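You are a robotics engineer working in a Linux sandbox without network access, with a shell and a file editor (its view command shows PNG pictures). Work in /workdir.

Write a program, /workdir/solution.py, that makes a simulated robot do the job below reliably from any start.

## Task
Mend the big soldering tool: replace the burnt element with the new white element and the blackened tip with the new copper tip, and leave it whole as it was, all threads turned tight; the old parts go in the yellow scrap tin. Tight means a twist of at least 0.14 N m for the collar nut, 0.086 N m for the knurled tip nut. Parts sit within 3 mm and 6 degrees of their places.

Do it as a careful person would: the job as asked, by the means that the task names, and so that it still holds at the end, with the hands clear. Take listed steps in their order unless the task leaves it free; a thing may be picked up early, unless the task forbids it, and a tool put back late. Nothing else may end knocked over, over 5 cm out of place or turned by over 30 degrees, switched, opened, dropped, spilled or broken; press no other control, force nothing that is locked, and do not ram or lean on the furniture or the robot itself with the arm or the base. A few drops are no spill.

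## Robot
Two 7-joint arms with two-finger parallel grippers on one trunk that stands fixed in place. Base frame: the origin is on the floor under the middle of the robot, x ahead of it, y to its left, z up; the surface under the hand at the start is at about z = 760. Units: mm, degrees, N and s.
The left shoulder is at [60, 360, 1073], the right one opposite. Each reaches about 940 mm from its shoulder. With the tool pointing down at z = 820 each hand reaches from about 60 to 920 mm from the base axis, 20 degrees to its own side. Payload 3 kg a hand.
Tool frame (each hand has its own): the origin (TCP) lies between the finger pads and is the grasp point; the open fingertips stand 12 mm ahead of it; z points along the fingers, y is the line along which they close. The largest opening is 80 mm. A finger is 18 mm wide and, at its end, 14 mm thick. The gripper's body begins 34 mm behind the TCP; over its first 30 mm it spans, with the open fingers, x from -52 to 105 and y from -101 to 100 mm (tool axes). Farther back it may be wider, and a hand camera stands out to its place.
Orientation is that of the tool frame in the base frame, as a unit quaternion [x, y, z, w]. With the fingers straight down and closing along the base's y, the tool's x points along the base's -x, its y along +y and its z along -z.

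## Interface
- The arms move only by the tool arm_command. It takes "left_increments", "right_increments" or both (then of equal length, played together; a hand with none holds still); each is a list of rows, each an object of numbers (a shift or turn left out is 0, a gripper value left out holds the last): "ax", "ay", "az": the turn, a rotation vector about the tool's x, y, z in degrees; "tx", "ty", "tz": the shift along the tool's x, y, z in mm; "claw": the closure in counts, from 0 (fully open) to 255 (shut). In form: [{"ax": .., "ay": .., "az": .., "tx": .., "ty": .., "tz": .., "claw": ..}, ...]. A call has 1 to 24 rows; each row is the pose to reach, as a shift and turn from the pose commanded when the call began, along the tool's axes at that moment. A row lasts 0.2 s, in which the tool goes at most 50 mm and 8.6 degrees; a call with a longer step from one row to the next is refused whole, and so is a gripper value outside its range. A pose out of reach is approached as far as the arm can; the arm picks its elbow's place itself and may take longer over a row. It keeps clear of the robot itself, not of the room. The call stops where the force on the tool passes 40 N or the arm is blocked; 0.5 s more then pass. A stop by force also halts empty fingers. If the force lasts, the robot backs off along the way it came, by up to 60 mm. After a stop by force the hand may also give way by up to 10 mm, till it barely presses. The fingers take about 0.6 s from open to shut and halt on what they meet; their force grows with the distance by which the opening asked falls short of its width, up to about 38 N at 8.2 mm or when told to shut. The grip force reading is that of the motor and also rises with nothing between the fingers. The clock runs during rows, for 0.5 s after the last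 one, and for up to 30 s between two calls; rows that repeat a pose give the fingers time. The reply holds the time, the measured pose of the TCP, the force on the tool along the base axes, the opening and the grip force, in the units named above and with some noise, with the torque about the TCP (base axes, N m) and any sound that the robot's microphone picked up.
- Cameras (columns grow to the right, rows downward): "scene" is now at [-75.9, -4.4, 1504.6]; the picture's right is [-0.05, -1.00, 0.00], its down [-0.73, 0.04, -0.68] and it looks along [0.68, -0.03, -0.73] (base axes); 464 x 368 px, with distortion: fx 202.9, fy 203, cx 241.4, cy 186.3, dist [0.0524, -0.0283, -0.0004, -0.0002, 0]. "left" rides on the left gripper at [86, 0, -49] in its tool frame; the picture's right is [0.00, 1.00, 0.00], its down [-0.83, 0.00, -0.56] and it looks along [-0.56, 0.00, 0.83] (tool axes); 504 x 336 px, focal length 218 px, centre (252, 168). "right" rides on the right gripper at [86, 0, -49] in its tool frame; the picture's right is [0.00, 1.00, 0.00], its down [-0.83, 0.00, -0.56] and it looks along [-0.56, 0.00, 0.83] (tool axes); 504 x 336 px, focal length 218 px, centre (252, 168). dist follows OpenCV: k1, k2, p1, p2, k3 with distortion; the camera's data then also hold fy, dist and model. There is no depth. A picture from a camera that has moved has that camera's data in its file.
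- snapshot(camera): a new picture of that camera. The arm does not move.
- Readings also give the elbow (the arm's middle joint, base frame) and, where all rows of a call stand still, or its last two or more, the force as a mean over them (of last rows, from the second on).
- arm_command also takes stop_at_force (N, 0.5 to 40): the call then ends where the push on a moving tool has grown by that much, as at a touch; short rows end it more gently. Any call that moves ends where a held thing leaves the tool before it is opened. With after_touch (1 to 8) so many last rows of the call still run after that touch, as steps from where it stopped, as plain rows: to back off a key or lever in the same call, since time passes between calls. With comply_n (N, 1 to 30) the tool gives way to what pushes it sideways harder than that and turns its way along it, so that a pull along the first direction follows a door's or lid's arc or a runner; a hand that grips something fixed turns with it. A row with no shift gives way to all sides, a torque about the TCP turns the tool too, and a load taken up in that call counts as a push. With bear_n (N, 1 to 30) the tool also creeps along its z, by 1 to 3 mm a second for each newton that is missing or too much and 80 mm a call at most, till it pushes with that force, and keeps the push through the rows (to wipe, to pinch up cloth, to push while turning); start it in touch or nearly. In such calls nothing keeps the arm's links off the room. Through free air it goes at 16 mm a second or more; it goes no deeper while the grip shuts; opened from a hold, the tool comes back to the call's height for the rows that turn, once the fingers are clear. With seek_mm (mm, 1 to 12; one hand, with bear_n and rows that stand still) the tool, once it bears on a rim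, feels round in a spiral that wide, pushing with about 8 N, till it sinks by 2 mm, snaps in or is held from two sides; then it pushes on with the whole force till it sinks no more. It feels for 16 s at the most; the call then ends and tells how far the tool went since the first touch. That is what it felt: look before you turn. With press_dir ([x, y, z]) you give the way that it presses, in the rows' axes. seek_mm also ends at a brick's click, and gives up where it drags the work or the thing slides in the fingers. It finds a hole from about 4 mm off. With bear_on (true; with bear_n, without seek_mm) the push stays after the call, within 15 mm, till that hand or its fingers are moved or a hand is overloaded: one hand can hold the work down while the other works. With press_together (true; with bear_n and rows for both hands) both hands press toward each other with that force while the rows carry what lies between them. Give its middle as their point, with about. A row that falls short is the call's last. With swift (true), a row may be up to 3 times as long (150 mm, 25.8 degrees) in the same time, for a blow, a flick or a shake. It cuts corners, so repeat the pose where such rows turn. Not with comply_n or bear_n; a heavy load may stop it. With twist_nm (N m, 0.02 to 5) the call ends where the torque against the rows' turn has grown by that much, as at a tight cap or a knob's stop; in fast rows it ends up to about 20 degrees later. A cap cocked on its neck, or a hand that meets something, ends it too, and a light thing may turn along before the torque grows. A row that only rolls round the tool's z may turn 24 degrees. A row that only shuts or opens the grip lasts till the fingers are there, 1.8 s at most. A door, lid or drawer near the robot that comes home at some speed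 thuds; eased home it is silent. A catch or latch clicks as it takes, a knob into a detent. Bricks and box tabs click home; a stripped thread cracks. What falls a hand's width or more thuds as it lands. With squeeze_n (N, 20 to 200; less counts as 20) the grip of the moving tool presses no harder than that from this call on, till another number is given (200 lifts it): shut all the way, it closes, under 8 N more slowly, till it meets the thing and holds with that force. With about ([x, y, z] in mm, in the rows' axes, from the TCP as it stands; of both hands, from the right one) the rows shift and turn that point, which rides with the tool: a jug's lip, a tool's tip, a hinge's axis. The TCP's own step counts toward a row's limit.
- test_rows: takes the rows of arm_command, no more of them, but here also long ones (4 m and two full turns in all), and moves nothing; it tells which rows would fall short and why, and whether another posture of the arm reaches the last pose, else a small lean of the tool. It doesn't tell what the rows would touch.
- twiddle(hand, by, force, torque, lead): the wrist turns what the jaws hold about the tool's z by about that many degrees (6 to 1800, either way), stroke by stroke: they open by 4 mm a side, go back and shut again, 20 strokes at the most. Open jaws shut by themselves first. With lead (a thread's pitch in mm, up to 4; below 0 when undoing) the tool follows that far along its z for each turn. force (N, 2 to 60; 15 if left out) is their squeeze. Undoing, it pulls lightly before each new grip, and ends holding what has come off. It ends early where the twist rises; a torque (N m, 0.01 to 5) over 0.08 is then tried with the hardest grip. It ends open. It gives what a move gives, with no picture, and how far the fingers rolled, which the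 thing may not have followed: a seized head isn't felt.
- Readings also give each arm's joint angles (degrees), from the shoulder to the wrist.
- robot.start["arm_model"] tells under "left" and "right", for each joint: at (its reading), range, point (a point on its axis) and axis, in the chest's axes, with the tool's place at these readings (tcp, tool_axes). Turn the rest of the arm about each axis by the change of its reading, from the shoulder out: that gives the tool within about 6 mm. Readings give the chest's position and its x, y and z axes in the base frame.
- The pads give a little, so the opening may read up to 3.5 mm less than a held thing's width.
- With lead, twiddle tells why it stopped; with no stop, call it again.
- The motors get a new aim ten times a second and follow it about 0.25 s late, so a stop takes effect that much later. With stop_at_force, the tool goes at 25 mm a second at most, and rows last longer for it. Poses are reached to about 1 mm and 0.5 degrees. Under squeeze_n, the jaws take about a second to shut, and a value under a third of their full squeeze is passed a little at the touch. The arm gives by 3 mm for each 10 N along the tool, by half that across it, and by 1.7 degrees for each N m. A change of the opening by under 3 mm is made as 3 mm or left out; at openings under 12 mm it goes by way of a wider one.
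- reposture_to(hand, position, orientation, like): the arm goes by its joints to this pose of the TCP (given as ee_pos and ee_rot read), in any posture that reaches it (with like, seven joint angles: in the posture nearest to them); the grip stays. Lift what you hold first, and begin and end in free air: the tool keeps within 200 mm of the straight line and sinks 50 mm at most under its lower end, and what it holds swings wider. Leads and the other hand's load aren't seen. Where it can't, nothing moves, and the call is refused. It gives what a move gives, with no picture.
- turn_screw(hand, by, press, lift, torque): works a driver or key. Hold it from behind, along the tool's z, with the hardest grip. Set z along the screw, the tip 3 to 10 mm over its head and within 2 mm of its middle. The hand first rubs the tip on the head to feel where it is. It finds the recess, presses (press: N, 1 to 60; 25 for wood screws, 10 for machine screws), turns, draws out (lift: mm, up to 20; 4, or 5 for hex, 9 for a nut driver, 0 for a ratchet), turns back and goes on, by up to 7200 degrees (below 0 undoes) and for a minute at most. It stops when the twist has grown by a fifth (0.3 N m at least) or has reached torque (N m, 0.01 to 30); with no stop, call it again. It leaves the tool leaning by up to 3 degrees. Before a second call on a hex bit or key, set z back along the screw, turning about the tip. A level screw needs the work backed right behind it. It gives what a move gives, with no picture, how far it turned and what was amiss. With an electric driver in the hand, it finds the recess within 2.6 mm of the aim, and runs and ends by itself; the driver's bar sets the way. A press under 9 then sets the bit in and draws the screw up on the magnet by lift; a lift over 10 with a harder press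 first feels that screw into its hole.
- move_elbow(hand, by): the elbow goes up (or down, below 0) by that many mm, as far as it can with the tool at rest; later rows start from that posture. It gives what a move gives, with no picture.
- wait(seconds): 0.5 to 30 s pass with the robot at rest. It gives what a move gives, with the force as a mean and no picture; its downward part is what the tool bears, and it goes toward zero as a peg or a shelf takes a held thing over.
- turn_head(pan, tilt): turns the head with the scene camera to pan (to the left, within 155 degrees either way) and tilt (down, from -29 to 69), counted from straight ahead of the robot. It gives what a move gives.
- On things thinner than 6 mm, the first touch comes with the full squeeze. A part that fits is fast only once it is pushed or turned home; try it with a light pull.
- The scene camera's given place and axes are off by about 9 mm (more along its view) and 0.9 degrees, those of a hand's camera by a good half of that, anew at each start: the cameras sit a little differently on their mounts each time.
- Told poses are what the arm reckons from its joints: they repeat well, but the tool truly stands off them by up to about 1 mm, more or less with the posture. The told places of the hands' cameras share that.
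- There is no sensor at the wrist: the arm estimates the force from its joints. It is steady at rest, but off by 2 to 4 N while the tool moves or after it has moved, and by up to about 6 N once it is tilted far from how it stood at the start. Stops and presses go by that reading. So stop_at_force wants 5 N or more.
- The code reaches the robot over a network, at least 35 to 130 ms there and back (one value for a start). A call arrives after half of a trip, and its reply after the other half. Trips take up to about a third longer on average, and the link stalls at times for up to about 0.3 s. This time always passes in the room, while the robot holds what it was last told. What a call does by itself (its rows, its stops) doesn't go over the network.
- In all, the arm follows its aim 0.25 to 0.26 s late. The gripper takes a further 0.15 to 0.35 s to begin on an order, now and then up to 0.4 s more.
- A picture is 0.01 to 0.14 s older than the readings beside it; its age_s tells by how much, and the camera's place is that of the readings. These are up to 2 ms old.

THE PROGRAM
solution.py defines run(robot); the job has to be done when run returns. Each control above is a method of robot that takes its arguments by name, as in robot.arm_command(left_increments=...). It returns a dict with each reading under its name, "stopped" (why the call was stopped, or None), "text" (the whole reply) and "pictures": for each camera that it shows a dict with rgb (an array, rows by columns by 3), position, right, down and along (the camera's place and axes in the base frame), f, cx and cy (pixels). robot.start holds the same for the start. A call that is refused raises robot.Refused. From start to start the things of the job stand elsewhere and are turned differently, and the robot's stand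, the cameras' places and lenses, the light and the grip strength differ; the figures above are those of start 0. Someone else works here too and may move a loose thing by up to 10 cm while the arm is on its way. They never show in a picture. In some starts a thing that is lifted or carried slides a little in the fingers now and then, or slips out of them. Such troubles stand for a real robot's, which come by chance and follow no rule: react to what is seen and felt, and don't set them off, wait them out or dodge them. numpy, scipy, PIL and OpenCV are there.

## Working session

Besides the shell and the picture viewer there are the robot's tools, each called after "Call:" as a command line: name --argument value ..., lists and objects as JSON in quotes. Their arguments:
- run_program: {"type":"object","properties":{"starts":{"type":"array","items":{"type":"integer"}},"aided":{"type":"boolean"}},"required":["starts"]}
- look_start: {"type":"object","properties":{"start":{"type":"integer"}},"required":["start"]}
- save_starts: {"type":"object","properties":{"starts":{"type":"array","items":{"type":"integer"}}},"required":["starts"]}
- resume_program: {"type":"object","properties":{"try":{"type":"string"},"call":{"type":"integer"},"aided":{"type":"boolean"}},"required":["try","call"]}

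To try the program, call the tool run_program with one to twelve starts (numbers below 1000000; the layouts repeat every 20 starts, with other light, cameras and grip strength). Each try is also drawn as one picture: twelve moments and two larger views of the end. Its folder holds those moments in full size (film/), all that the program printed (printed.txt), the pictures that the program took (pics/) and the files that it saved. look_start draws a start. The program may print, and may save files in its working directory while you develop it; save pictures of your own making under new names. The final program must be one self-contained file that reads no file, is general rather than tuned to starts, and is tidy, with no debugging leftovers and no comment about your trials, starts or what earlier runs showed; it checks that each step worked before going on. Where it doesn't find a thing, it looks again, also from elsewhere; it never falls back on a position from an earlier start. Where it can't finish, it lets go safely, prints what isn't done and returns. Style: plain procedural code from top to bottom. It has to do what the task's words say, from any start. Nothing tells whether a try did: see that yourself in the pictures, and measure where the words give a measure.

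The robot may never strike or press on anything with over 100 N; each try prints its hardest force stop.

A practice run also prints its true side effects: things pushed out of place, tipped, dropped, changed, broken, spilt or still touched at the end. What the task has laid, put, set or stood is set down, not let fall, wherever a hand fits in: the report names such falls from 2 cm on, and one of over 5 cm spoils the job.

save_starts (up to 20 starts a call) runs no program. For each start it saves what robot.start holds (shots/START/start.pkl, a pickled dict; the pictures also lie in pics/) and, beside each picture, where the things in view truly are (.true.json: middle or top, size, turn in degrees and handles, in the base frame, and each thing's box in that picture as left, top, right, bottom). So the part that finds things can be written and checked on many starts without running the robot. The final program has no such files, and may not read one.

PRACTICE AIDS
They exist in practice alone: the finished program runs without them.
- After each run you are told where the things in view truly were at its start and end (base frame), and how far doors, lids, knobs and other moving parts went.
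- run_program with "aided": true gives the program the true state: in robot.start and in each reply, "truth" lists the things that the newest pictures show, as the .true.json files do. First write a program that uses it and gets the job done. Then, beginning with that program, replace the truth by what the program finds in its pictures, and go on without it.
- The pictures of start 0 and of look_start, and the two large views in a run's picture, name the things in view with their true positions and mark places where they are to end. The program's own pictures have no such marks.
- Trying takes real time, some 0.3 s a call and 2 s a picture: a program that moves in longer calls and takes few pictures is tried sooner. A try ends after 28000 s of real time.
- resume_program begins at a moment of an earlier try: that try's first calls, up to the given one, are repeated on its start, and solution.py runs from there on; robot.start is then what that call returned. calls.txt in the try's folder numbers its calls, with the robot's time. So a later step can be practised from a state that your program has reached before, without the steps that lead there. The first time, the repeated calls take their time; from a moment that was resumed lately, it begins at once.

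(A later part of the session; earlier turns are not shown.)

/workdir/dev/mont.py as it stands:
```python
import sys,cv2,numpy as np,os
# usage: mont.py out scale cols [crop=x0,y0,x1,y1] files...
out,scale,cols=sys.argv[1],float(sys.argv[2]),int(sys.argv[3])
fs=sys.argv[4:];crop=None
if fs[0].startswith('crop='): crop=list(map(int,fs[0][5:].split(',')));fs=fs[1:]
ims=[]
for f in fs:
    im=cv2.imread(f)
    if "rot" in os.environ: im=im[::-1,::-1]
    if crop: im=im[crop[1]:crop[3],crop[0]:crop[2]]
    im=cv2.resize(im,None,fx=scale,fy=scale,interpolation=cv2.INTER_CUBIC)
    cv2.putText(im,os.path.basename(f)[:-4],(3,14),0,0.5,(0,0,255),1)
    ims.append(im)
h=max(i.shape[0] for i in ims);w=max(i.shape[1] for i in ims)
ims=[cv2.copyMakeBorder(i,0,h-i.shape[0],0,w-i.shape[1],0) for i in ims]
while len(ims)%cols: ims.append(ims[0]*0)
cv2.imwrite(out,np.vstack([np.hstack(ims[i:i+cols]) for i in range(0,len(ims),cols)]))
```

```bash
cd /workdir; cat $(ls -d runs/* | tail -1)/printed.txt
```

```text
1 goto [ 400.  400. 1200.] t 1.6 p [ 399.9  400.4 1199.8] rv [-0.23  0.    0.  ] F [-0.6, 1.2, -0.2] M [-0.1, 0.1, 0.07] w 80.0 g 0.0 stop None
2 goto [ 367.47   89.67 1113.02] t 4.1 p [ 366.8   90.  1112.6] rv [-24.91 -44.4  -55.62] F [-3.9, 0.6, -2.6] M [-0.33, -0.2, 0.23] w 80.0 g 0.0 stop None
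3 goto [367.47  89.67 963.02] t 5.7 p [368.1  88.2 962.6] rv [-25.53 -44.28 -55.75] F [-3.1, 1.6, -1.7] M [-0.4, 0.07, 0.13] w 80.0 g 0.0 stop None
4 goto [ 450.  -50. 1100.] t 7.7 p [ 448.7  -50.  1099.6] rv [-0.23 -0.11 -0.11] F [1.4, -0.3, 0.6] M [-0.1, -0.12, 0.04] w 80.0 g 0.1 stop None
5 goto [ 450.  -50. 1000.] t 8.8 p [ 450.5  -49.8 1000.2] rv [0. 0. 0.] F [-1.4, 1.1, 0.8] M [-0.16, -0.26, 0.07] w 80.0 g 0.1 stop None
6 goto [ 450.  -50. 1000.] t 9.8 p [ 450.7  -49.8 1000.5] rv [0. 0. 0.] F [-1.1, 1.1, 0.4] M [-0.18, -0.32, 0.03] w 80.0 g 0.0 stop None
7 goto [ 450.  -50. 1000.] t 10.5 p [449.2 -49.7 999.5] rv [0. 0. 0.] F [-0.5, 0.5, 1.6] M [-0.1, -0.2, 0.21] w 80.0 g 0.1 stop None
8 goto [ 450.  -50. 1000.] t 11.3 p [ 450.4  -50.9 1000.2] rv [0. 0. 0.] F [-0.4, 0.7, 1.2] M [-0.03, -0.04, 0.11] w 80.0 g 0.1 stop None
9 wait t 12.8 p [ 450.3  -50.9 1000.2] rv [0. 0. 0.] F [-0.6, 0.8, 1.0] M [-0.04, -0.07, 0.09] w 80.0 g 0.1 stop None
10 goto [450. -50. 960.] t 13.9 p [449.8 -48.9 959.9] rv [0. 0. 0.] F [0.0, 0.1, 0.4] M [-0.15, -0.3, 0.01] w 80.0 g 0.1 stop None
11 goto [450. -50. 960.] t 14.7 p [449.7 -50.  960. ] rv [0. 0. 0.] F [-0.4, 0.8, 0.5] M [-0.09, -0.1, 0.01] w 80.0 g 0.0 stop None
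12 goto [450. -50. 960.] t 15.4 p [449.7 -49.9 960.1] rv [0. 0. 0.] F [-0.2, 0.7, 0.5] M [-0.08, -0.08, 0.0] w 80.0 g 0.0 stop None
13 goto [450. -50. 960.] t 16.2 p [450.8 -50.3 959.8] rv [0. 0. 0.] F [-0.6, 0.9, 0.8] M [-0.21, -0.26, -0.01] w 80.0 g 0.0 stop None
14 snap left
      steel barrel [450.0, -50.0, 907.0] [876.0, 938.0] -90.0/0; vented heat shie [450.0, -50.0, 894.0] [878.0, 910.0] -90.0/0; copper tip [480.0, 90.0, 790.0] [761.0, 819.0] 90.0/0; tip sleeve [450.0, -50.0, 949.0] [940.0, 958.0] -90.0/0; white element [480.0, 50.0, 793.0] [760.0, 826.0] 90.0/0; collar nut [450.0, -50.0, 867.0] [851.0, 883.0] -90.0/0; knurled tip nut [450.0, -50.0, 936.0] [928.0, 945.0] -90.0/0; blackened tip [450.0, -50.0, 951.0] [922.0, 980.0] -90.0/0
15 goto [450. -50. 930.] t 18.7 p [450.9 -49.8 945.7] rv [0. 0. 0.] F [-1.2, -0.6, 1.1] M [0.02, -0.2, 0.12] w 80.0 g 0.0 stop stopped in row 9 (right hand): the force on the tool changed by as much as was asked; the commanded pose now lies on the row's line, as far along as the tool got
     | stopped in row 9 (right hand): the force on the tool changed by as much as was asked; the commanded pose now lies on the row's line, as far along as the tool got
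16 snap left
      steel barrel [450.0, -50.0, 907.0] [876.0, 938.0] -90.0/0; vented heat shie [450.0, -50.0, 894.0] [878.0, 910.0] -90.0/0; copper tip [480.0, 90.0, 790.0] [761.0, 819.0] 90.0/0; tip sleeve [450.0, -50.0, 949.0] [940.0, 958.0] -90.0/0; white element [480.0, 50.0, 793.0] [760.0, 826.0] 90.0/0; collar nut [450.0, -50.0, 867.0] [851.0, 883.0] -90.0/0; knurled tip nut [450.0, -50.0, 936.0] [928.0, 945.0] -90.0/0; blackened tip [450.0, -50.0, 951.0] [922.0, 980.0] -90.0/0
17 snap right
      steel barrel [450.0, -50.0, 907.0] [876.0, 938.0] -90.0/0; vented heat shie [450.0, -50.0, 894.0] [878.0, 910.0] -90.0/0; copper tip [480.0, 90.0, 790.0] [761.0, 819.0] 90.0/0; tip sleeve [450.0, -50.0, 949.0] [940.0, 958.0] -90.0/0; white element [480.0, 50.0, 793.0] [760.0, 826.0] 90.0/0; collar nut [450.0, -50.0, 867.0] [851.0, 883.0] -90.0/0; knurled tip nut [450.0, -50.0, 936.0] [928.0, 945.0] -90.0/0; blackened tip [450.0, -50.0, 951.0] [922.0, 980.0] -90.0/0
18 goto [450. -50. 960.] t 19.6 p [449.4 -50.5 959.9] rv [0. 0. 0.] F [-0.7, 0.4, -0.6] M [-0.01, -0.11, 0.02] w 80.0 g 0.2 stop None
19 goto [450. -50. 949.] t 20.3 p [449.7 -50.  948.9] rv [0. 0. 0.] F [-0.7, -0.2, 1.1] M [-0.14, -0.18, 0.08] w 80.0 g 0.1 stop None
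20 goto [450. -50. 949.] t 21.1 p [449.8 -50.  949.1] rv [0. 0. 0.] F [-0.8, -0.2, 1.0] M [-0.14, -0.19, 0.08] w 80.0 g 0.1 stop None
21 wait t 22.1 p [449.8 -50.  949.1] rv [0. 0. 0.] F [-0.8, -0.1, 1.0] M [-0.15, -0.19, 0.07] w 80.0 g 0.0 stop None
22 claw None t 24.9 p [449.8 -50.  949.1] rv [0. 0. 0.] F [-0.6, -0.3, 1.0] M [-0.13, -0.18, 0.07] w 20.4 g 18.1 stop None
23 claw 30 t 26.2 p [449.8 -50.  949.1] rv [0. 0. 0.] F [-0.7, -0.3, 1.0] M [-0.13, -0.18, 0.08] w 30.2 g 0.1 stop None
24 goto [452. -50. 949.] t 27.0 p [452.2 -50.  949. ] rv [0. 0. 0.] F [-1.1, 0.2, 0.5] M [-0.18, -0.1, 0.06] w 30.2 g 0.0 stop None
25 wait t 28.1 p [452.1 -50.  948.9] rv [0. 0. 0.] F [-1.3, 0.2, 0.4] M [-0.17, -0.11, 0.04] w 30.2 g 0.0 stop None
26 claw None t 29.9 p [452.1 -50.  948.9] rv [-0.11  0.    0.  ] F [-1.5, 0.1, 0.8] M [-0.17, -0.12, 0.05] w 20.4 g 18.9 stop None
27 claw 30 t 31.1 p [452.1 -50.2 948.8] rv [ 0.46 -0.11  0.  ] F [-1.1, -0.1, 0.3] M [-0.09, -0.16, -0.03] w 30.2 g 0.0 stop None
28 goto [448. -50. 949.] t 31.8 p [448.6 -50.  948.9] rv [-0.11  0.    0.  ] F [0.0, -0.4, 0.0] M [-0.07, -0.3, -0.08] w 30.2 g 0.1 stop None
29 goto [448. -50. 949.] t 32.6 p [447.5 -49.5 948.8] rv [0. 0. 0.] F [-0.1, -0.7, 0.1] M [0.09, -0.25, -0.04] w 30.2 g 0.1 stop None
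30 goto [448. -50. 949.] t 33.4 p [448.3 -50.  949.9] rv [-0.11  0.    0.  ] F [0.1, -0.1, -0.2] M [-0.05, -0.31, -0.01] w 30.2 g 0.1 stop None
31 goto [448. -50. 949.] t 34.1 p [448.3 -49.8 949. ] rv [-0.11  0.    0.  ] F [0.1, -0.2, 0.3] M [-0.06, -0.26, 0.09] w 30.2 g 0.1 stop None
32 wait t 35.2 p [448.3 -49.8 949.1] rv [-0.11  0.    0.  ] F [0.1, 0.0, 0.2] M [-0.07, -0.24, 0.07] w 30.2 g 0.1 stop None
33 claw None t 36.7 p [448.3 -49.8 949. ] rv [-0.11  0.    0.  ] F [0.2, -0.1, 0.4] M [-0.08, -0.26, 0.07] w 20.4 g 18.9 stop None
34 claw 30 t 37.9 p [448.3 -49.8 949. ] rv [-0.11  0.    0.  ] F [0.1, -0.2, 0.1] M [-0.06, -0.26, 0.05] w 30.2 g 0.1 stop None
35 goto [450. -48. 949.] t 38.6 p [449.5 -49.1 949. ] rv [-0.11  0.    0.  ] F [-0.3, -0.3, 0.7] M [-0.15, -0.18, 0.03] w 30.2 g 0.0 stop None
36 goto [450. -48. 949.] t 39.4 p [449.9 -47.5 949. ] rv [-0.11  0.    0.  ] F [-0.4, -0.6, 0.7] M [-0.05, -0.2, 0.03] w 30.2 g 0.0 stop None
37 goto [450. -48. 949.] t 40.2 p [450.2 -48.  948.7] rv [0.23 0.34 0.  ] F [0.1, -0.9, 0.9] M [-0.02, -0.16, 0.14] w 30.2 g 0.0 stop None
38 goto [450. -48. 949.] t 40.9 p [449.9 -47.7 948.8] rv [ 0.23 -0.23  0.  ] F [0.6, -0.3, 0.4] M [-0.08, -0.18, 0.17] w 30.2 g 0.0 stop None
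39 wait t 42.0 p [449.9 -47.8 948.9] rv [ 0.23 -0.23  0.11] F [0.3, -0.6, 0.5] M [-0.05, -0.2, 0.16] w 30.2 g 0.0 stop None
40 claw None t 43.7 p [449.7 -48.4 948.9] rv [ 0.23 -0.23  0.  ] F [0.7, -0.3, 0.7] M [0.01, -0.16, 0.05] w 20.4 g 18.9 stop None
     | heard: pop
41 claw 30 t 45.1 p [449.7 -48.4 948.9] rv [ 0.34 -0.23  0.  ] F [0.2, -0.1, 0.8] M [0.03, -0.13, 0.05] w 30.2 g 0.1 stop None
     | heard: snap
42 goto [450. -52. 949.] t 45.8 p [450.6 -51.6 948.7] rv [-0.23 -0.11  0.  ] F [0.5, 0.6, 0.2] M [-0.14, 0.0, 0.0] w 30.2 g 0.0 stop None
43 goto [450. -52. 949.] t 46.6 p [449.8 -52.2 948.8] rv [-0.23  0.34  0.  ] F [1.0, 0.5, 0.8] M [-0.22, -0.09, -0.01] w 30.2 g 0.0 stop None
44 goto [450. -52. 949.] t 47.4 p [450.1 -51.6 949.6] rv [ 0.34 -0.23  0.  ] F [0.8, 0.3, 0.4] M [-0.17, 0.04, 0.02] w 30.2 g 0.1 stop None
45 goto [450. -52. 949.] t 48.1 p [450.  -52.  949.4] rv [-0.23 -0.11  0.  ] F [0.4, 0.2, 0.7] M [-0.18, -0.05, -0.01] w 30.2 g 0.1 stop None
46 wait t 49.2 p [450.  -52.  949.4] rv [-0.23 -0.11  0.  ] F [0.5, 0.4, 0.7] M [-0.2, -0.04, -0.02] w 30.2 g 0.0 stop None
47 claw None t 51.0 p [449.9 -51.7 949.5] rv [-0.11  0.11  0.11] F [0.8, 3.2, 2.7] M [-0.06, -0.03, 0.08] w 20.4 g 18.8 stop None
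     | heard: pop
48 claw 30 t 52.1 p [449.9 -52.1 949.2] rv [-0.11  0.11  0.11] F [0.3, 0.3, 0.8] M [-0.2, -0.08, 0.0] w 30.2 g 0.1 stop None
49 goto [450. -50. 949.] t 52.9 p [450.  -50.2 949.1] rv [-0.11  0.11  0.11] F [0.5, -0.5, 0.9] M [-0.1, -0.07, 0.03] w 30.2 g 0.1 stop None
50 twiddle t 78.3 p [449.6 -51.1 949.9] rv [ -0.36  -0.18 179.88] F [-0.4, 0.0, 0.4] M [-0.12, -0.01, -0.03] w 32.2 g 0.0 stop None
     | fingers rolled: -360.0
     | strokes: 3
51 snap left
      steel barrel [450.0, -50.0, 907.0] [876.0, 938.0] -91.0/0; vented heat shie [450.0, -50.0, 894.0] [878.0, 910.0] -98.0/0; copper tip [480.0, 90.0, 790.0] [761.0, 819.0] 90.0/0; tip sleeve [450.0, -50.0, 949.0] [940.0, 958.0] -91.0/0; white element [480.0, 50.0, 793.0] [760.0, 826.0] 90.0/0; collar nut [450.0, -50.0, 867.0] [851.0, 883.0] -90.0/0; knurled tip nut [450.0, -50.0, 936.0] [928.0, 945.0] -90.0/0; blackened tip [450.0, -50.0, 951.0] [922.0, 980.0] -91.0/0
52 snap right
      steel barrel [450.0, -50.0, 907.0] [876.0, 938.0] -91.0/0; vented heat shie [450.0, -50.0, 894.0] [878.0, 910.0] -98.0/0; copper tip [480.0, 90.0, 790.0] [761.0, 819.0] 90.0/0; tip sleeve [450.0, -50.0, 949.0] [940.0, 958.0] -91.0/0; white element [480.0, 50.0, 793.0] [760.0, 826.0] 90.0/0; collar nut [450.0, -50.0, 867.0] [851.0, 883.0] -90.0/0; knurled tip nut [450.0, -50.0, 936.0] [928.0, 945.0] -90.0/0; blackened tip [450.0, -50.0, 951.0] [922.0, 980.0] -91.0/0
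```

```bash
cd /workdir/runs/004_start2/pics; ls | grep png | tr '\n' ' '; rot=1 python3 ../../../dev/mont.py /workdir/pics/m.png 2 2 $(ls *.png | grep -v ^000 | tail -4)
```

```text
000_left.png 000_right.png 000_scene.png 016_left.png 019_left.png 020_right.png 061_left.png 062_right.png 
```

View /workdir/pics/m.png

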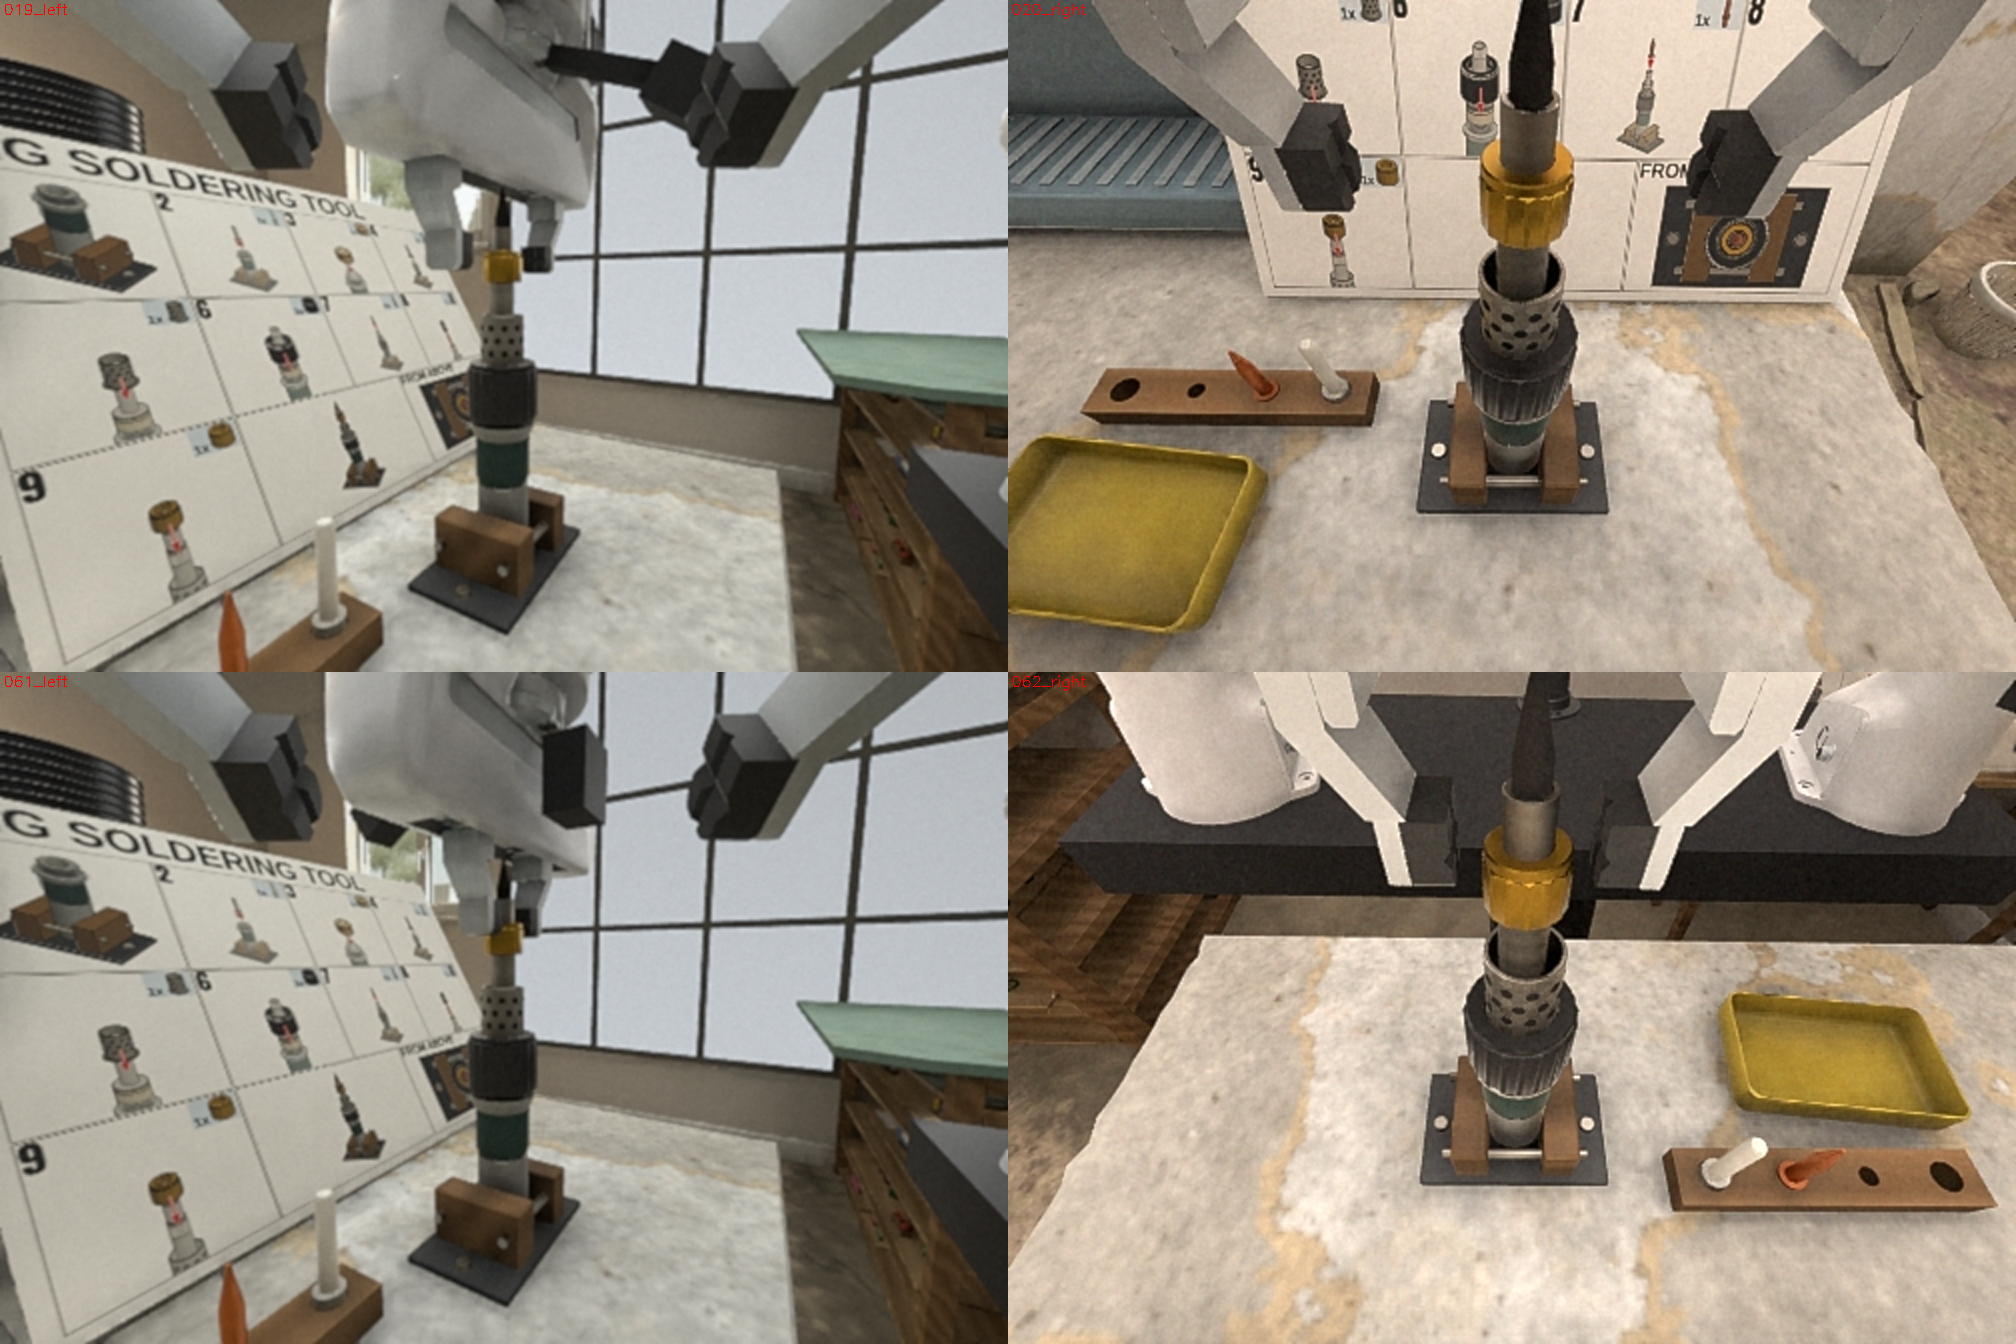

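```bash
cd /workdir; cat > dev/lib2.py <<'EOF'
import numpy as np, cv2, math
from scipy.spatial.transform import Rotation as Rot
np.set_printoptions(precision=1,suppress=True)
CAM_POS=np.array([86.,0,-49.])
CAM_R=np.array([[0,1,0],[-.8276,0,-.5613],[-.5613,0,.8276]]).T
S={'n':0}; CMD={}
LOG=open('log.txt','w')
def log(*a): print(*a,file=LOG,flush=True)
def pose(hand):
    r=S['last']
    return np.array(r[hand+'_ee_pos'],float), Rot.from_quat(r[hand+'_ee_rot']).as_matrix()
def begin(robot):
    S['robot']=robot; S['last']=robot.start
    for h in('left','right'): CMD[h]=pose(h)
def call(name,**k):
    r=getattr(S['robot'],name)(**k)
    S['n']+=1
    if 'left_ee_pos' in r: S['last']=r
    return r
def things(r=None):
    r=r or S['last']; t=r.get('truth',[]); t=t['things'] if isinstance(t,dict) else t
    return {x['name']:x for x in t}
def tr(force=False):
    o=[]
    for n,x in things().items():
        if 'size' in x and 'centre' in x and max(x['size'])<130:
            s='%s:%d,%d,%d-%d/%d/%d'%(n.replace(' ','_'),*x['centre'][:2],*x['foot_top_z'],x['yaw'],x['tilt'])
            if force or S.get('tr'+n)!=s: o.append(s)
            S['tr'+n]=s
    if o: log('      T',' '.join(o))
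def show(tag,h='right'):
    r=S['last'];p,R=pose(h);c,C=CMD[h]
    f=lambda v:','.join('%g'%round(x,2) for x in v)
    log(S['n'],tag,'p',f(p),'e',f(np.round(p-c,1)),'er',f(np.round(Rot.from_matrix(R@C.T).as_rotvec(degrees=True),1)),'F',f(r[h+'_ft_force']),'M',f(r[h+'_moment']),'w',r[h+'_gripper_width'],'g',r[h+'_finger_force'])
    for l in r['text'].split('\n'):
        if not l.startswith(('t:','left_','right_','chest','head','pictures','left joints','right joints','truth')): log('     |',l[:260])
    tr()
def down(yaw,tilt=0):
    return Rot.from_euler('z',yaw,degrees=True).as_matrix()@Rot.from_euler('y',-tilt,degrees=True).as_matrix()@np.diag([-1.,1,-1])
def path(hand,poses,claw=None,tag='path',**k):
    p0,R0=CMD[hand];rows=[]
    for p,R in poses:
        d=R0.T@(np.array(p,float)-p0); rv=Rot.from_matrix(R0.T@R).as_rotvec(degrees=True)
        row=dict(zip(('tx','ty','tz','ax','ay','az'),map(float,[*d,*rv])))
        if claw is not None: row['claw']=claw
        rows.append(row)
    r=call('arm_command',**{hand+'_increments':rows},**k)
    CMD[hand]=(np.array(poses[-1][0],float),poses[-1][1])
    if r['stopped']:
        q,Q=pose(hand); P=np.array([p0]+[a for a,b in poses]); 
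        if 'row\'s line' in r['stopped'] and np.linalg.norm(P[-1]-P[0])>1 and Rot.from_matrix(R0.T@poses[-1][1]).magnitude()<.01:
            u=(P[-1]-P[0])/np.linalg.norm(P[-1]-P[0]); CMD[hand]=(p0+u*((q-p0)@u),R0)
        else: CMD[hand]=(q,Q)
    elif 'bear_n' in k or 'comply_n' in k: CMD[hand]=pose(hand)
    show(tag,hand)
    return r
def goto(hand,p,R=None,claw=None,step=40,astep=8,hold=0,**k):
    p0,R0=CMD[hand]
    if R is None: R=R0
    p=np.array(p,float)
    rv=Rot.from_matrix(R0.T@R).as_rotvec(degrees=True)
    n=max(1,int(math.ceil(max(np.linalg.norm(p-p0)/step,np.linalg.norm(rv)/astep))))
    if n+hold>24:
        r=goto(hand,(p+p0)/2,R0@Rot.from_rotvec(rv/2,degrees=True).as_matrix(),claw,step,astep,**k)
        if r['stopped']: return r
        return goto(hand,p,R,claw,step,astep,hold,**k)
    return path(hand,[(p0+(p-p0)*min(i/n,1),R0@Rot.from_rotvec(rv*min(i/n,1),degrees=True).as_matrix()) for i in range(1,n+1+hold)],claw,'goto',**k)
def shift(hand,d,**k):
    return goto(hand,CMD[hand][0]+d,**k)
def spin(hand,deg,centre,dz=0,astep=8,**k):
    p0,R0=CMD[hand];n=int(math.ceil(abs(deg)/astep));c=np.array([centre[0],centre[1],0.]);ps=[]
    for i in range(1,n+1):
        Z=Rot.from_euler('z',deg*i/n,degrees=True).as_matrix(); ps.append((c+Z@(p0-c)+[0,0,dz*i/n],Z@R0))
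    return path(hand,ps,tag='spin %g'%deg,**k)
def claw(hand,w,n=1,**k):
    c=255 if w is None else int(round(255*(1-w/80)))
    r=call('arm_command',**{hand+'_increments':[dict(claw=c)]*n},**k); show('claw %s'%w,hand); return r
def look_pose(eye,target):
    a=np.array(target,float)-eye; a/=np.linalg.norm(a)
    rt=np.cross([0,0,1],a); rt/=np.linalg.norm(rt)
    dn=np.cross(a,rt)
    R=np.array([rt,dn,a]).T@CAM_R.T
    U,_,V=np.linalg.svd(R); R=U@V
    return np.array(eye)-R@CAM_POS,R
def snap(cam,name=None):
    r=call('snapshot',camera=cam)
    log(S['n'],'snap',cam,name or ''); tr()
    pic=r['pictures'][cam]
    if name: cv2.imwrite('v_%03d_%s.png'%(S['n'],name),pic['rgb'][::-1,::-1,::-1] if cam!='scene' else pic['rgb'][:,:,::-1])
    return pic
EOF
cat dev/lib2.py > solution.py; cat >> solution.py <<'EOF'
def run(robot):
    begin(robot)
    T=np.array([450.,-50,0])
    def at(u,v,z): return T+[u,v,z]
    goto('left',[400,400,1200])
    p,R=look_pose(at(-130,220,930),at(0,0,900))
    goto('left',p+[0,0,150],R); goto('left',p,R)
    goto('right',at(0,0,1100),down(-60))
    goto('right',at(0,0,1000))
    call('wait',seconds=2); show('wait')
    goto('right',at(0,0,980),step=5)
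    goto('right',at(0,0,990),step=2)
    goto('right',at(1,0,990),hold=3)
    goto('right',at(1,1,990),hold=3)
    goto('right',at(0,1,990),hold=3)
    goto('right',at(0,0,990),hold=8)
    goto('right',at(0,0,948),step=10,hold=4)
    snap('right')
    claw('right',None,3,squeeze_n=30)
    for i in range(4):
        spin('right',30,T,dz=0.1)
    claw('right',30)
    spin('right',-120,T)
    claw('right',None,3,squeeze_n=30)
    spin('right',120,T,dz=0.4)
    snap('right','a')
EOF
cat > dev/last.sh <<'EOF'
#!/bin/bash
ls -d /workdir/runs/* | tail -${1:-1} | head -1
EOF
chmod +x dev/last.sh
```

```text
(no output)
```

Call:
run_program --starts '[2]' --aided true

```text
start 2: the program ran to its end; ended at 40 s after 24 calls; force stops 0; side effects: bi nut is still touched; picture: runs/005_start2/film.png
truly, at the start (base frame, mm): steel barrel middle [450.0, -50.0, 907.0], turned -90.0 degrees; vented heat shield middle [450.0, -50.0, 894.0], turned -90.0 degrees; copper tip middle [480.0, 90.0, 790.0], turned 90.0 degrees; white element middle [480.0, 50.0, 793.0], turned 90.0 degrees; collar nut middle [450.0, -50.0, 867.0], turned -90.0 degrees; knurled tip nut middle [450.0, -50.0, 936.0], turned -90.0 degrees; scrap top [409.0, 143.0, 764.0], turned -96.0 degrees; dispenser cold tap lever middle [651.0, 225.0, 1021.0], turned to -0.0 degrees (shut 0.0, open 25.0); dispenser hot tap lever middle [651.0, 335.0, 1021.0], turned to -0.0 degrees (shut 0.0, open 25.0); white water dispenser middle [768.0, 280.0, 1056.0], turned 90.0 degrees; soldering tool leaflet middle [654.0, -77.0, 888.0], turned -90.0 degrees; yellow scrap tin middle [409.0, 143.0, 771.0], turned -96.0 degrees
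truly, at the end (base frame, mm): steel barrel middle [450.0, -50.0, 907.0], turned 150.0 degrees; vented heat shield middle [450.0, -50.0, 894.0], turned 149.0 degrees; copper tip middle [480.0, 90.0, 790.0], turned 90.0 degrees; tip sleeve middle [450.0, -50.0, 949.0], turned 150.0 degrees; white element middle [480.0, 50.0, 793.0], turned 90.0 degrees; collar nut middle [450.0, -50.0, 867.0], turned -90.0 degrees; knurled tip nut middle [450.0, -50.0, 936.0], turned 150.0 degrees; blackened tip middle [450.0, -50.0, 951.0], turned 150.0 degrees; scrap top [409.0, 143.0, 764.0], turned -96.0 degrees; yellow scrap tin middle [409.0, 143.0, 771.0], turned -96.0 degrees; soldering tool leaflet middle [654.0, -77.0, 888.0], turned -90.0 degrees; dispenser cold tap lever middle [651.0, 225.0, 1021.0], turned to -0.0 degrees (shut 0.0, open 25.0); dispenser hot tap lever middle [651.0, 335.0, 1021.0], turned to -0.0 degrees (shut 0.0, open 25.0)
truly, parts that move: dispenser cold tap lever turns from 0 (shut) to 25 (open) degrees: -0 at the start, -0 to -0 on the way, -0 at the end; dispenser hot tap lever turns from 0 (shut) to 25 (open) degrees: -0 at the start, -0 to -0 on the way, -0 at the end
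```

```bash
cd /workdir; cat $(dev/last.sh)/log.txt
```

```text
1 goto p 399.9,400.4,1199.8 e -0.1,0.4,-0.2 er -0.2,0,0 F -0.6,1.2,-0.2 M -0.1,0.1,0.07 w 80.0 g 0.0
      T steel_barrel:450,-50,876-938/-90/0 vented_heat_shield:450,-50,878-910/-90/0 copper_tip:480,90,761-819/90/0 white_element:480,50,760-826/90/0 collar_nut:450,-50,851-883/-90/0 knurled_tip_nut:450,-50,928-945/-90/0
2 goto p 366.9,90.1,1113.4 e -0.6,0.4,0.4 er 0.3,-0.1,0.1 F -3.5,0.8,-3 M -0.37,-0.21,0.18 w 80.0 g 0.0
      T yellow_scrap_tin:409,143,760-782/-96/0
3 goto p 367.2,89.3,963.4 e -0.3,-0.4,0.4 er 0.1,0.1,-0.3 F -3.8,1.1,-1.3 M -0.31,-0.02,0.22 w 80.0 g 0.0
4 goto p 449.7,-50.3,1099.4 e -0.3,-0.3,-0.6 er 0,-0.2,-0.3 F 1.6,-0.4,0.6 M -0.09,0.02,0.03 w 80.0 g 0.0
5 goto p 450,-49.9,999.4 e 0,0.1,-0.6 er 0,0,-0 F -1.3,0.8,1.4 M -0.17,-0.19,0.09 w 80.0 g 0.1
6 wait p 450.1,-50.2,999.8 e 0.1,-0.2,-0.2 er 0.1,-0.1,-0.1 F -1.2,0.9,1.1 M -0.14,-0.22,0.1 w 80.0 g 0.0
7 goto p 450.1,-50.1,980.1 e 0.1,-0.1,0.1 er 0.1,-0.1,-0.1 F -0.6,0.8,1.9 M -0.21,-0.11,0.08 w 80.0 g 0.1
8 goto p 449.8,-50.5,990.2 e -0.2,-0.5,0.2 er 0.1,-0.1,-0.1 F -0.1,1,-0.7 M -0.04,-0.1,-0.02 w 80.0 g 0.0
9 goto p 450.7,-50.6,990 e -0.3,-0.6,0 er 0.1,-0.1,-0.1 F -0.4,0.8,-0.3 M -0.2,-0.18,0.11 w 80.0 g 0.0
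10 goto p 450.9,-49.5,990 e -0.1,-0.5,0 er 0.1,-0.1,-0.1 F -0.3,0.7,0 M -0.15,-0.19,0.01 w 80.0 g 0.1
11 goto p 449.9,-49.6,990.2 e -0.1,-0.6,0.2 er 0.1,-0.1,-0.1 F -0.2,0.4,0.1 M -0.16,-0.21,-0.08 w 80.0 g 0.0
12 goto p 449.6,-50.6,990.2 e -0.4,-0.6,0.2 er 0.1,-0.1,-0.1 F -0.4,0.7,0.5 M -0.17,-0.15,-0.12 w 80.0 g 0.1
13 goto p 449.6,-50.5,948.3 e -0.4,-0.5,0.3 er 0.1,-0.1,-0.1 F -0.2,0.7,1.7 M -0.11,-0.14,0.1 w 80.0 g 0.1
14 snap right 
15 claw None p 449.6,-50.5,948.3 e -0.4,-0.5,0.3 er 0.1,0.1,-0.1 F -0.3,0.7,1.8 M -0.13,-0.1,0.12 w 19.7 g 24.2
      T tip_sleeve:449,-50,940-958/-90/0 blackened_tip:449,-50,922-980/-90/0
16 spin 30 p 449.5,-50.5,948.3 e -0.5,-0.5,0.2 er -0.1,0.3,-0.1 F -0.3,0.4,0.9 M -0.09,-0.17,0.14 w 19.7 g 23.8
      T steel_barrel:449,-50,876-938/-60/0 vented_heat_shield:449,-50,878-910/-60/0 tip_sleeve:449,-50,940-958/-60/0 knurled_tip_nut:449,-50,928-945/-60/0 blackened_tip:449,-50,922-980/-60/0
17 spin 30 p 450,-50.6,948.3 e 0,-0.6,0.1 er -0.3,-0,-0.1 F -0.1,0.3,0.3 M -0.28,-0.19,0.02 w 19.7 g 24.1
      T steel_barrel:450,-50,876-938/-30/0 vented_heat_shield:450,-50,878-910/-31/0 tip_sleeve:450,-51,940-958/-30/0 knurled_tip_nut:450,-51,928-945/-30/0 blackened_tip:450,-51,922-980/-30/0
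18 spin 30 p 450,-50.4,948.2 e 0,-0.4,-0.1 er -0.2,-0.2,-0.2 F 0.9,-0.5,1.9 M -0.1,0.02,0.09 w 19.7 g 24.4
      T steel_barrel:450,-50,876-938/-1/0 vented_heat_shield:450,-50,878-910/-1/0 tip_sleeve:450,-50,940-958/-1/0 knurled_tip_nut:450,-50,928-945/-1/0 blackened_tip:450,-50,922-980/-1/0
19 spin 30 p 449.9,-50.3,948.2 e -0.1,-0.3,-0.2 er 0.1,-0.1,0.3 F 0.1,0.1,0.3 M -0.13,-0.2,-0.04 w 19.6 g 23.5
      T steel_barrel:450,-50,876-938/29/0 vented_heat_shield:450,-50,878-910/29/0 tip_sleeve:450,-50,940-958/29/0 knurled_tip_nut:450,-50,928-945/30/0 blackened_tip:450,-50,922-980/29/0
20 claw 30 p 449.9,-50.3,948.2 e -0.1,-0.3,-0.2 er 0.1,-0.1,0.2 F 0.2,0,0.3 M -0.13,-0.19,-0.04 w 29.6 g 0.0
      T steel_barrel:450,-50,876-938/30/0 tip_sleeve:450,-50,940-958/30/0 blackened_tip:450,-50,922-980/30/0
21 spin -120 p 449.7,-50.1,948.2 e -0.3,-0.1,-0.2 er 0.1,0.1,-0.1 F 0.4,0.5,-0.1 M -0.08,-0.06,0.1 w 29.6 g 0.0
22 claw None p 449.7,-50.1,948.3 e -0.3,-0.1,-0.1 er 0.1,0.1,-0 F 0.2,0.6,0.1 M -0.08,-0.1,0.09 w 20.2 g 23.6
23 spin 120 p 449.5,-50.1,948.2 e -0.5,-0.1,-0.6 er -0,0.3,0 F 0.5,-0.9,0.6 M -0.1,-0.18,0.11 w 20.2 g 23.9
      T steel_barrel:450,-50,876-938/150/0 vented_heat_shield:450,-50,878-910/149/0 tip_sleeve:450,-50,940-958/150/0 knurled_tip_nut:450,-50,928-945/150/0 blackened_tip:450,-50,922-980/150/0
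24 snap right a
```

```bash
cd /workdir
cat dev/lib2.py > solution.py; cat >> solution.py <<'EOF'
def run(robot):
    begin(robot)
    T=np.array([450.,-50,0])
    def at(u,v,z): return T+[u,v,z]
    def side(yaw,z,back,tilt=65): 
        return at(-back*math.cos(math.radians(yaw)),-back*math.sin(math.radians(yaw)),z),down(yaw,tilt)
    goto('left',[400,400,1200])
    p,R=look_pose(at(20,-230,930),at(0,0,900))
    goto('right',p+[0,0,200],R); goto('right',p,R)
    p,R=side(-65,1000,80); goto('left',p,R)
    goto('left',*side(-65,872,80))
    snap('left','a')
    goto('left',*side(-65,872,3),claw=60,step=8,stop_at_force=8)
    snap('right','a')
    for i in range(7):
        claw('left',None,1,squeeze_n=40)
        spin('left',90,T,dz=0.3)
        claw('left',54)
        spin('left',-90,T)
    snap('right','b');snap('left','b')
EOF
```

```text
(no output)
```

Call:
run_program --starts '[2]' --aided true

```text
start 2: the program ran to its end; ended at 81 s after 38 calls; force stops 4, the hardest at 52 N; side effects: bi collar is still touched; picture: runs/006_start2/film.png
truly, at the start (base frame, mm): steel barrel middle [450.0, -50.0, 907.0], turned -90.0 degrees; vented heat shield middle [450.0, -50.0, 894.0], turned -90.0 degrees; copper tip middle [480.0, 90.0, 790.0], turned 90.0 degrees; white element middle [480.0, 50.0, 793.0], turned 90.0 degrees; collar nut middle [450.0, -50.0, 867.0], turned -90.0 degrees; knurled tip nut middle [450.0, -50.0, 936.0], turned -90.0 degrees; scrap top [409.0, 143.0, 764.0], turned -96.0 degrees; dispenser cold tap lever middle [651.0, 225.0, 1021.0], turned to -0.0 degrees (shut 0.0, open 25.0); dispenser hot tap lever middle [651.0, 335.0, 1021.0], turned to -0.0 degrees (shut 0.0, open 25.0); white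 water dispenser middle [768.0, 280.0, 1056.0], turned 90.0 degrees; soldering tool leaflet middle [654.0, -77.0, 888.0], turned -90.0 degrees; yellow scrap tin middle [409.0, 143.0, 771.0], turned -96.0 degrees
truly, at the end (base frame, mm): steel barrel middle [450.0, -50.0, 907.0], turned -90.0 degrees; vented heat shield middle [450.0, -50.0, 894.0], turned -90.0 degrees; tip sleeve middle [450.0, -50.0, 949.0], turned -90.0 degrees; white element middle [479.0, 49.0, 793.0], turned 105.0 degrees; collar nut middle [450.0, -50.0, 868.0], turned 42.0 degrees; knurled tip nut middle [450.0, -50.0, 936.0], turned -90.0 degrees; blackened tip middle [450.0, -50.0, 951.0], turned -90.0 degrees; scrap top [409.0, 143.0, 764.0], turned -96.0 degrees; yellow scrap tin middle [409.0, 143.0, 771.0], turned -96.0 degrees; soldering tool leaflet middle [666.0, -125.0, 888.0], turned -93.0 degrees
truly, parts that move: dispenser cold tap lever turns from 0 (shut) to 25 (open) degrees: -0 at the start, -0 to -0 on the way, -0 at the end; dispenser hot tap lever turns from 0 (shut) to 25 (open) degrees: -0 at the start, -0 to -0 on the way, -0 at the end
```

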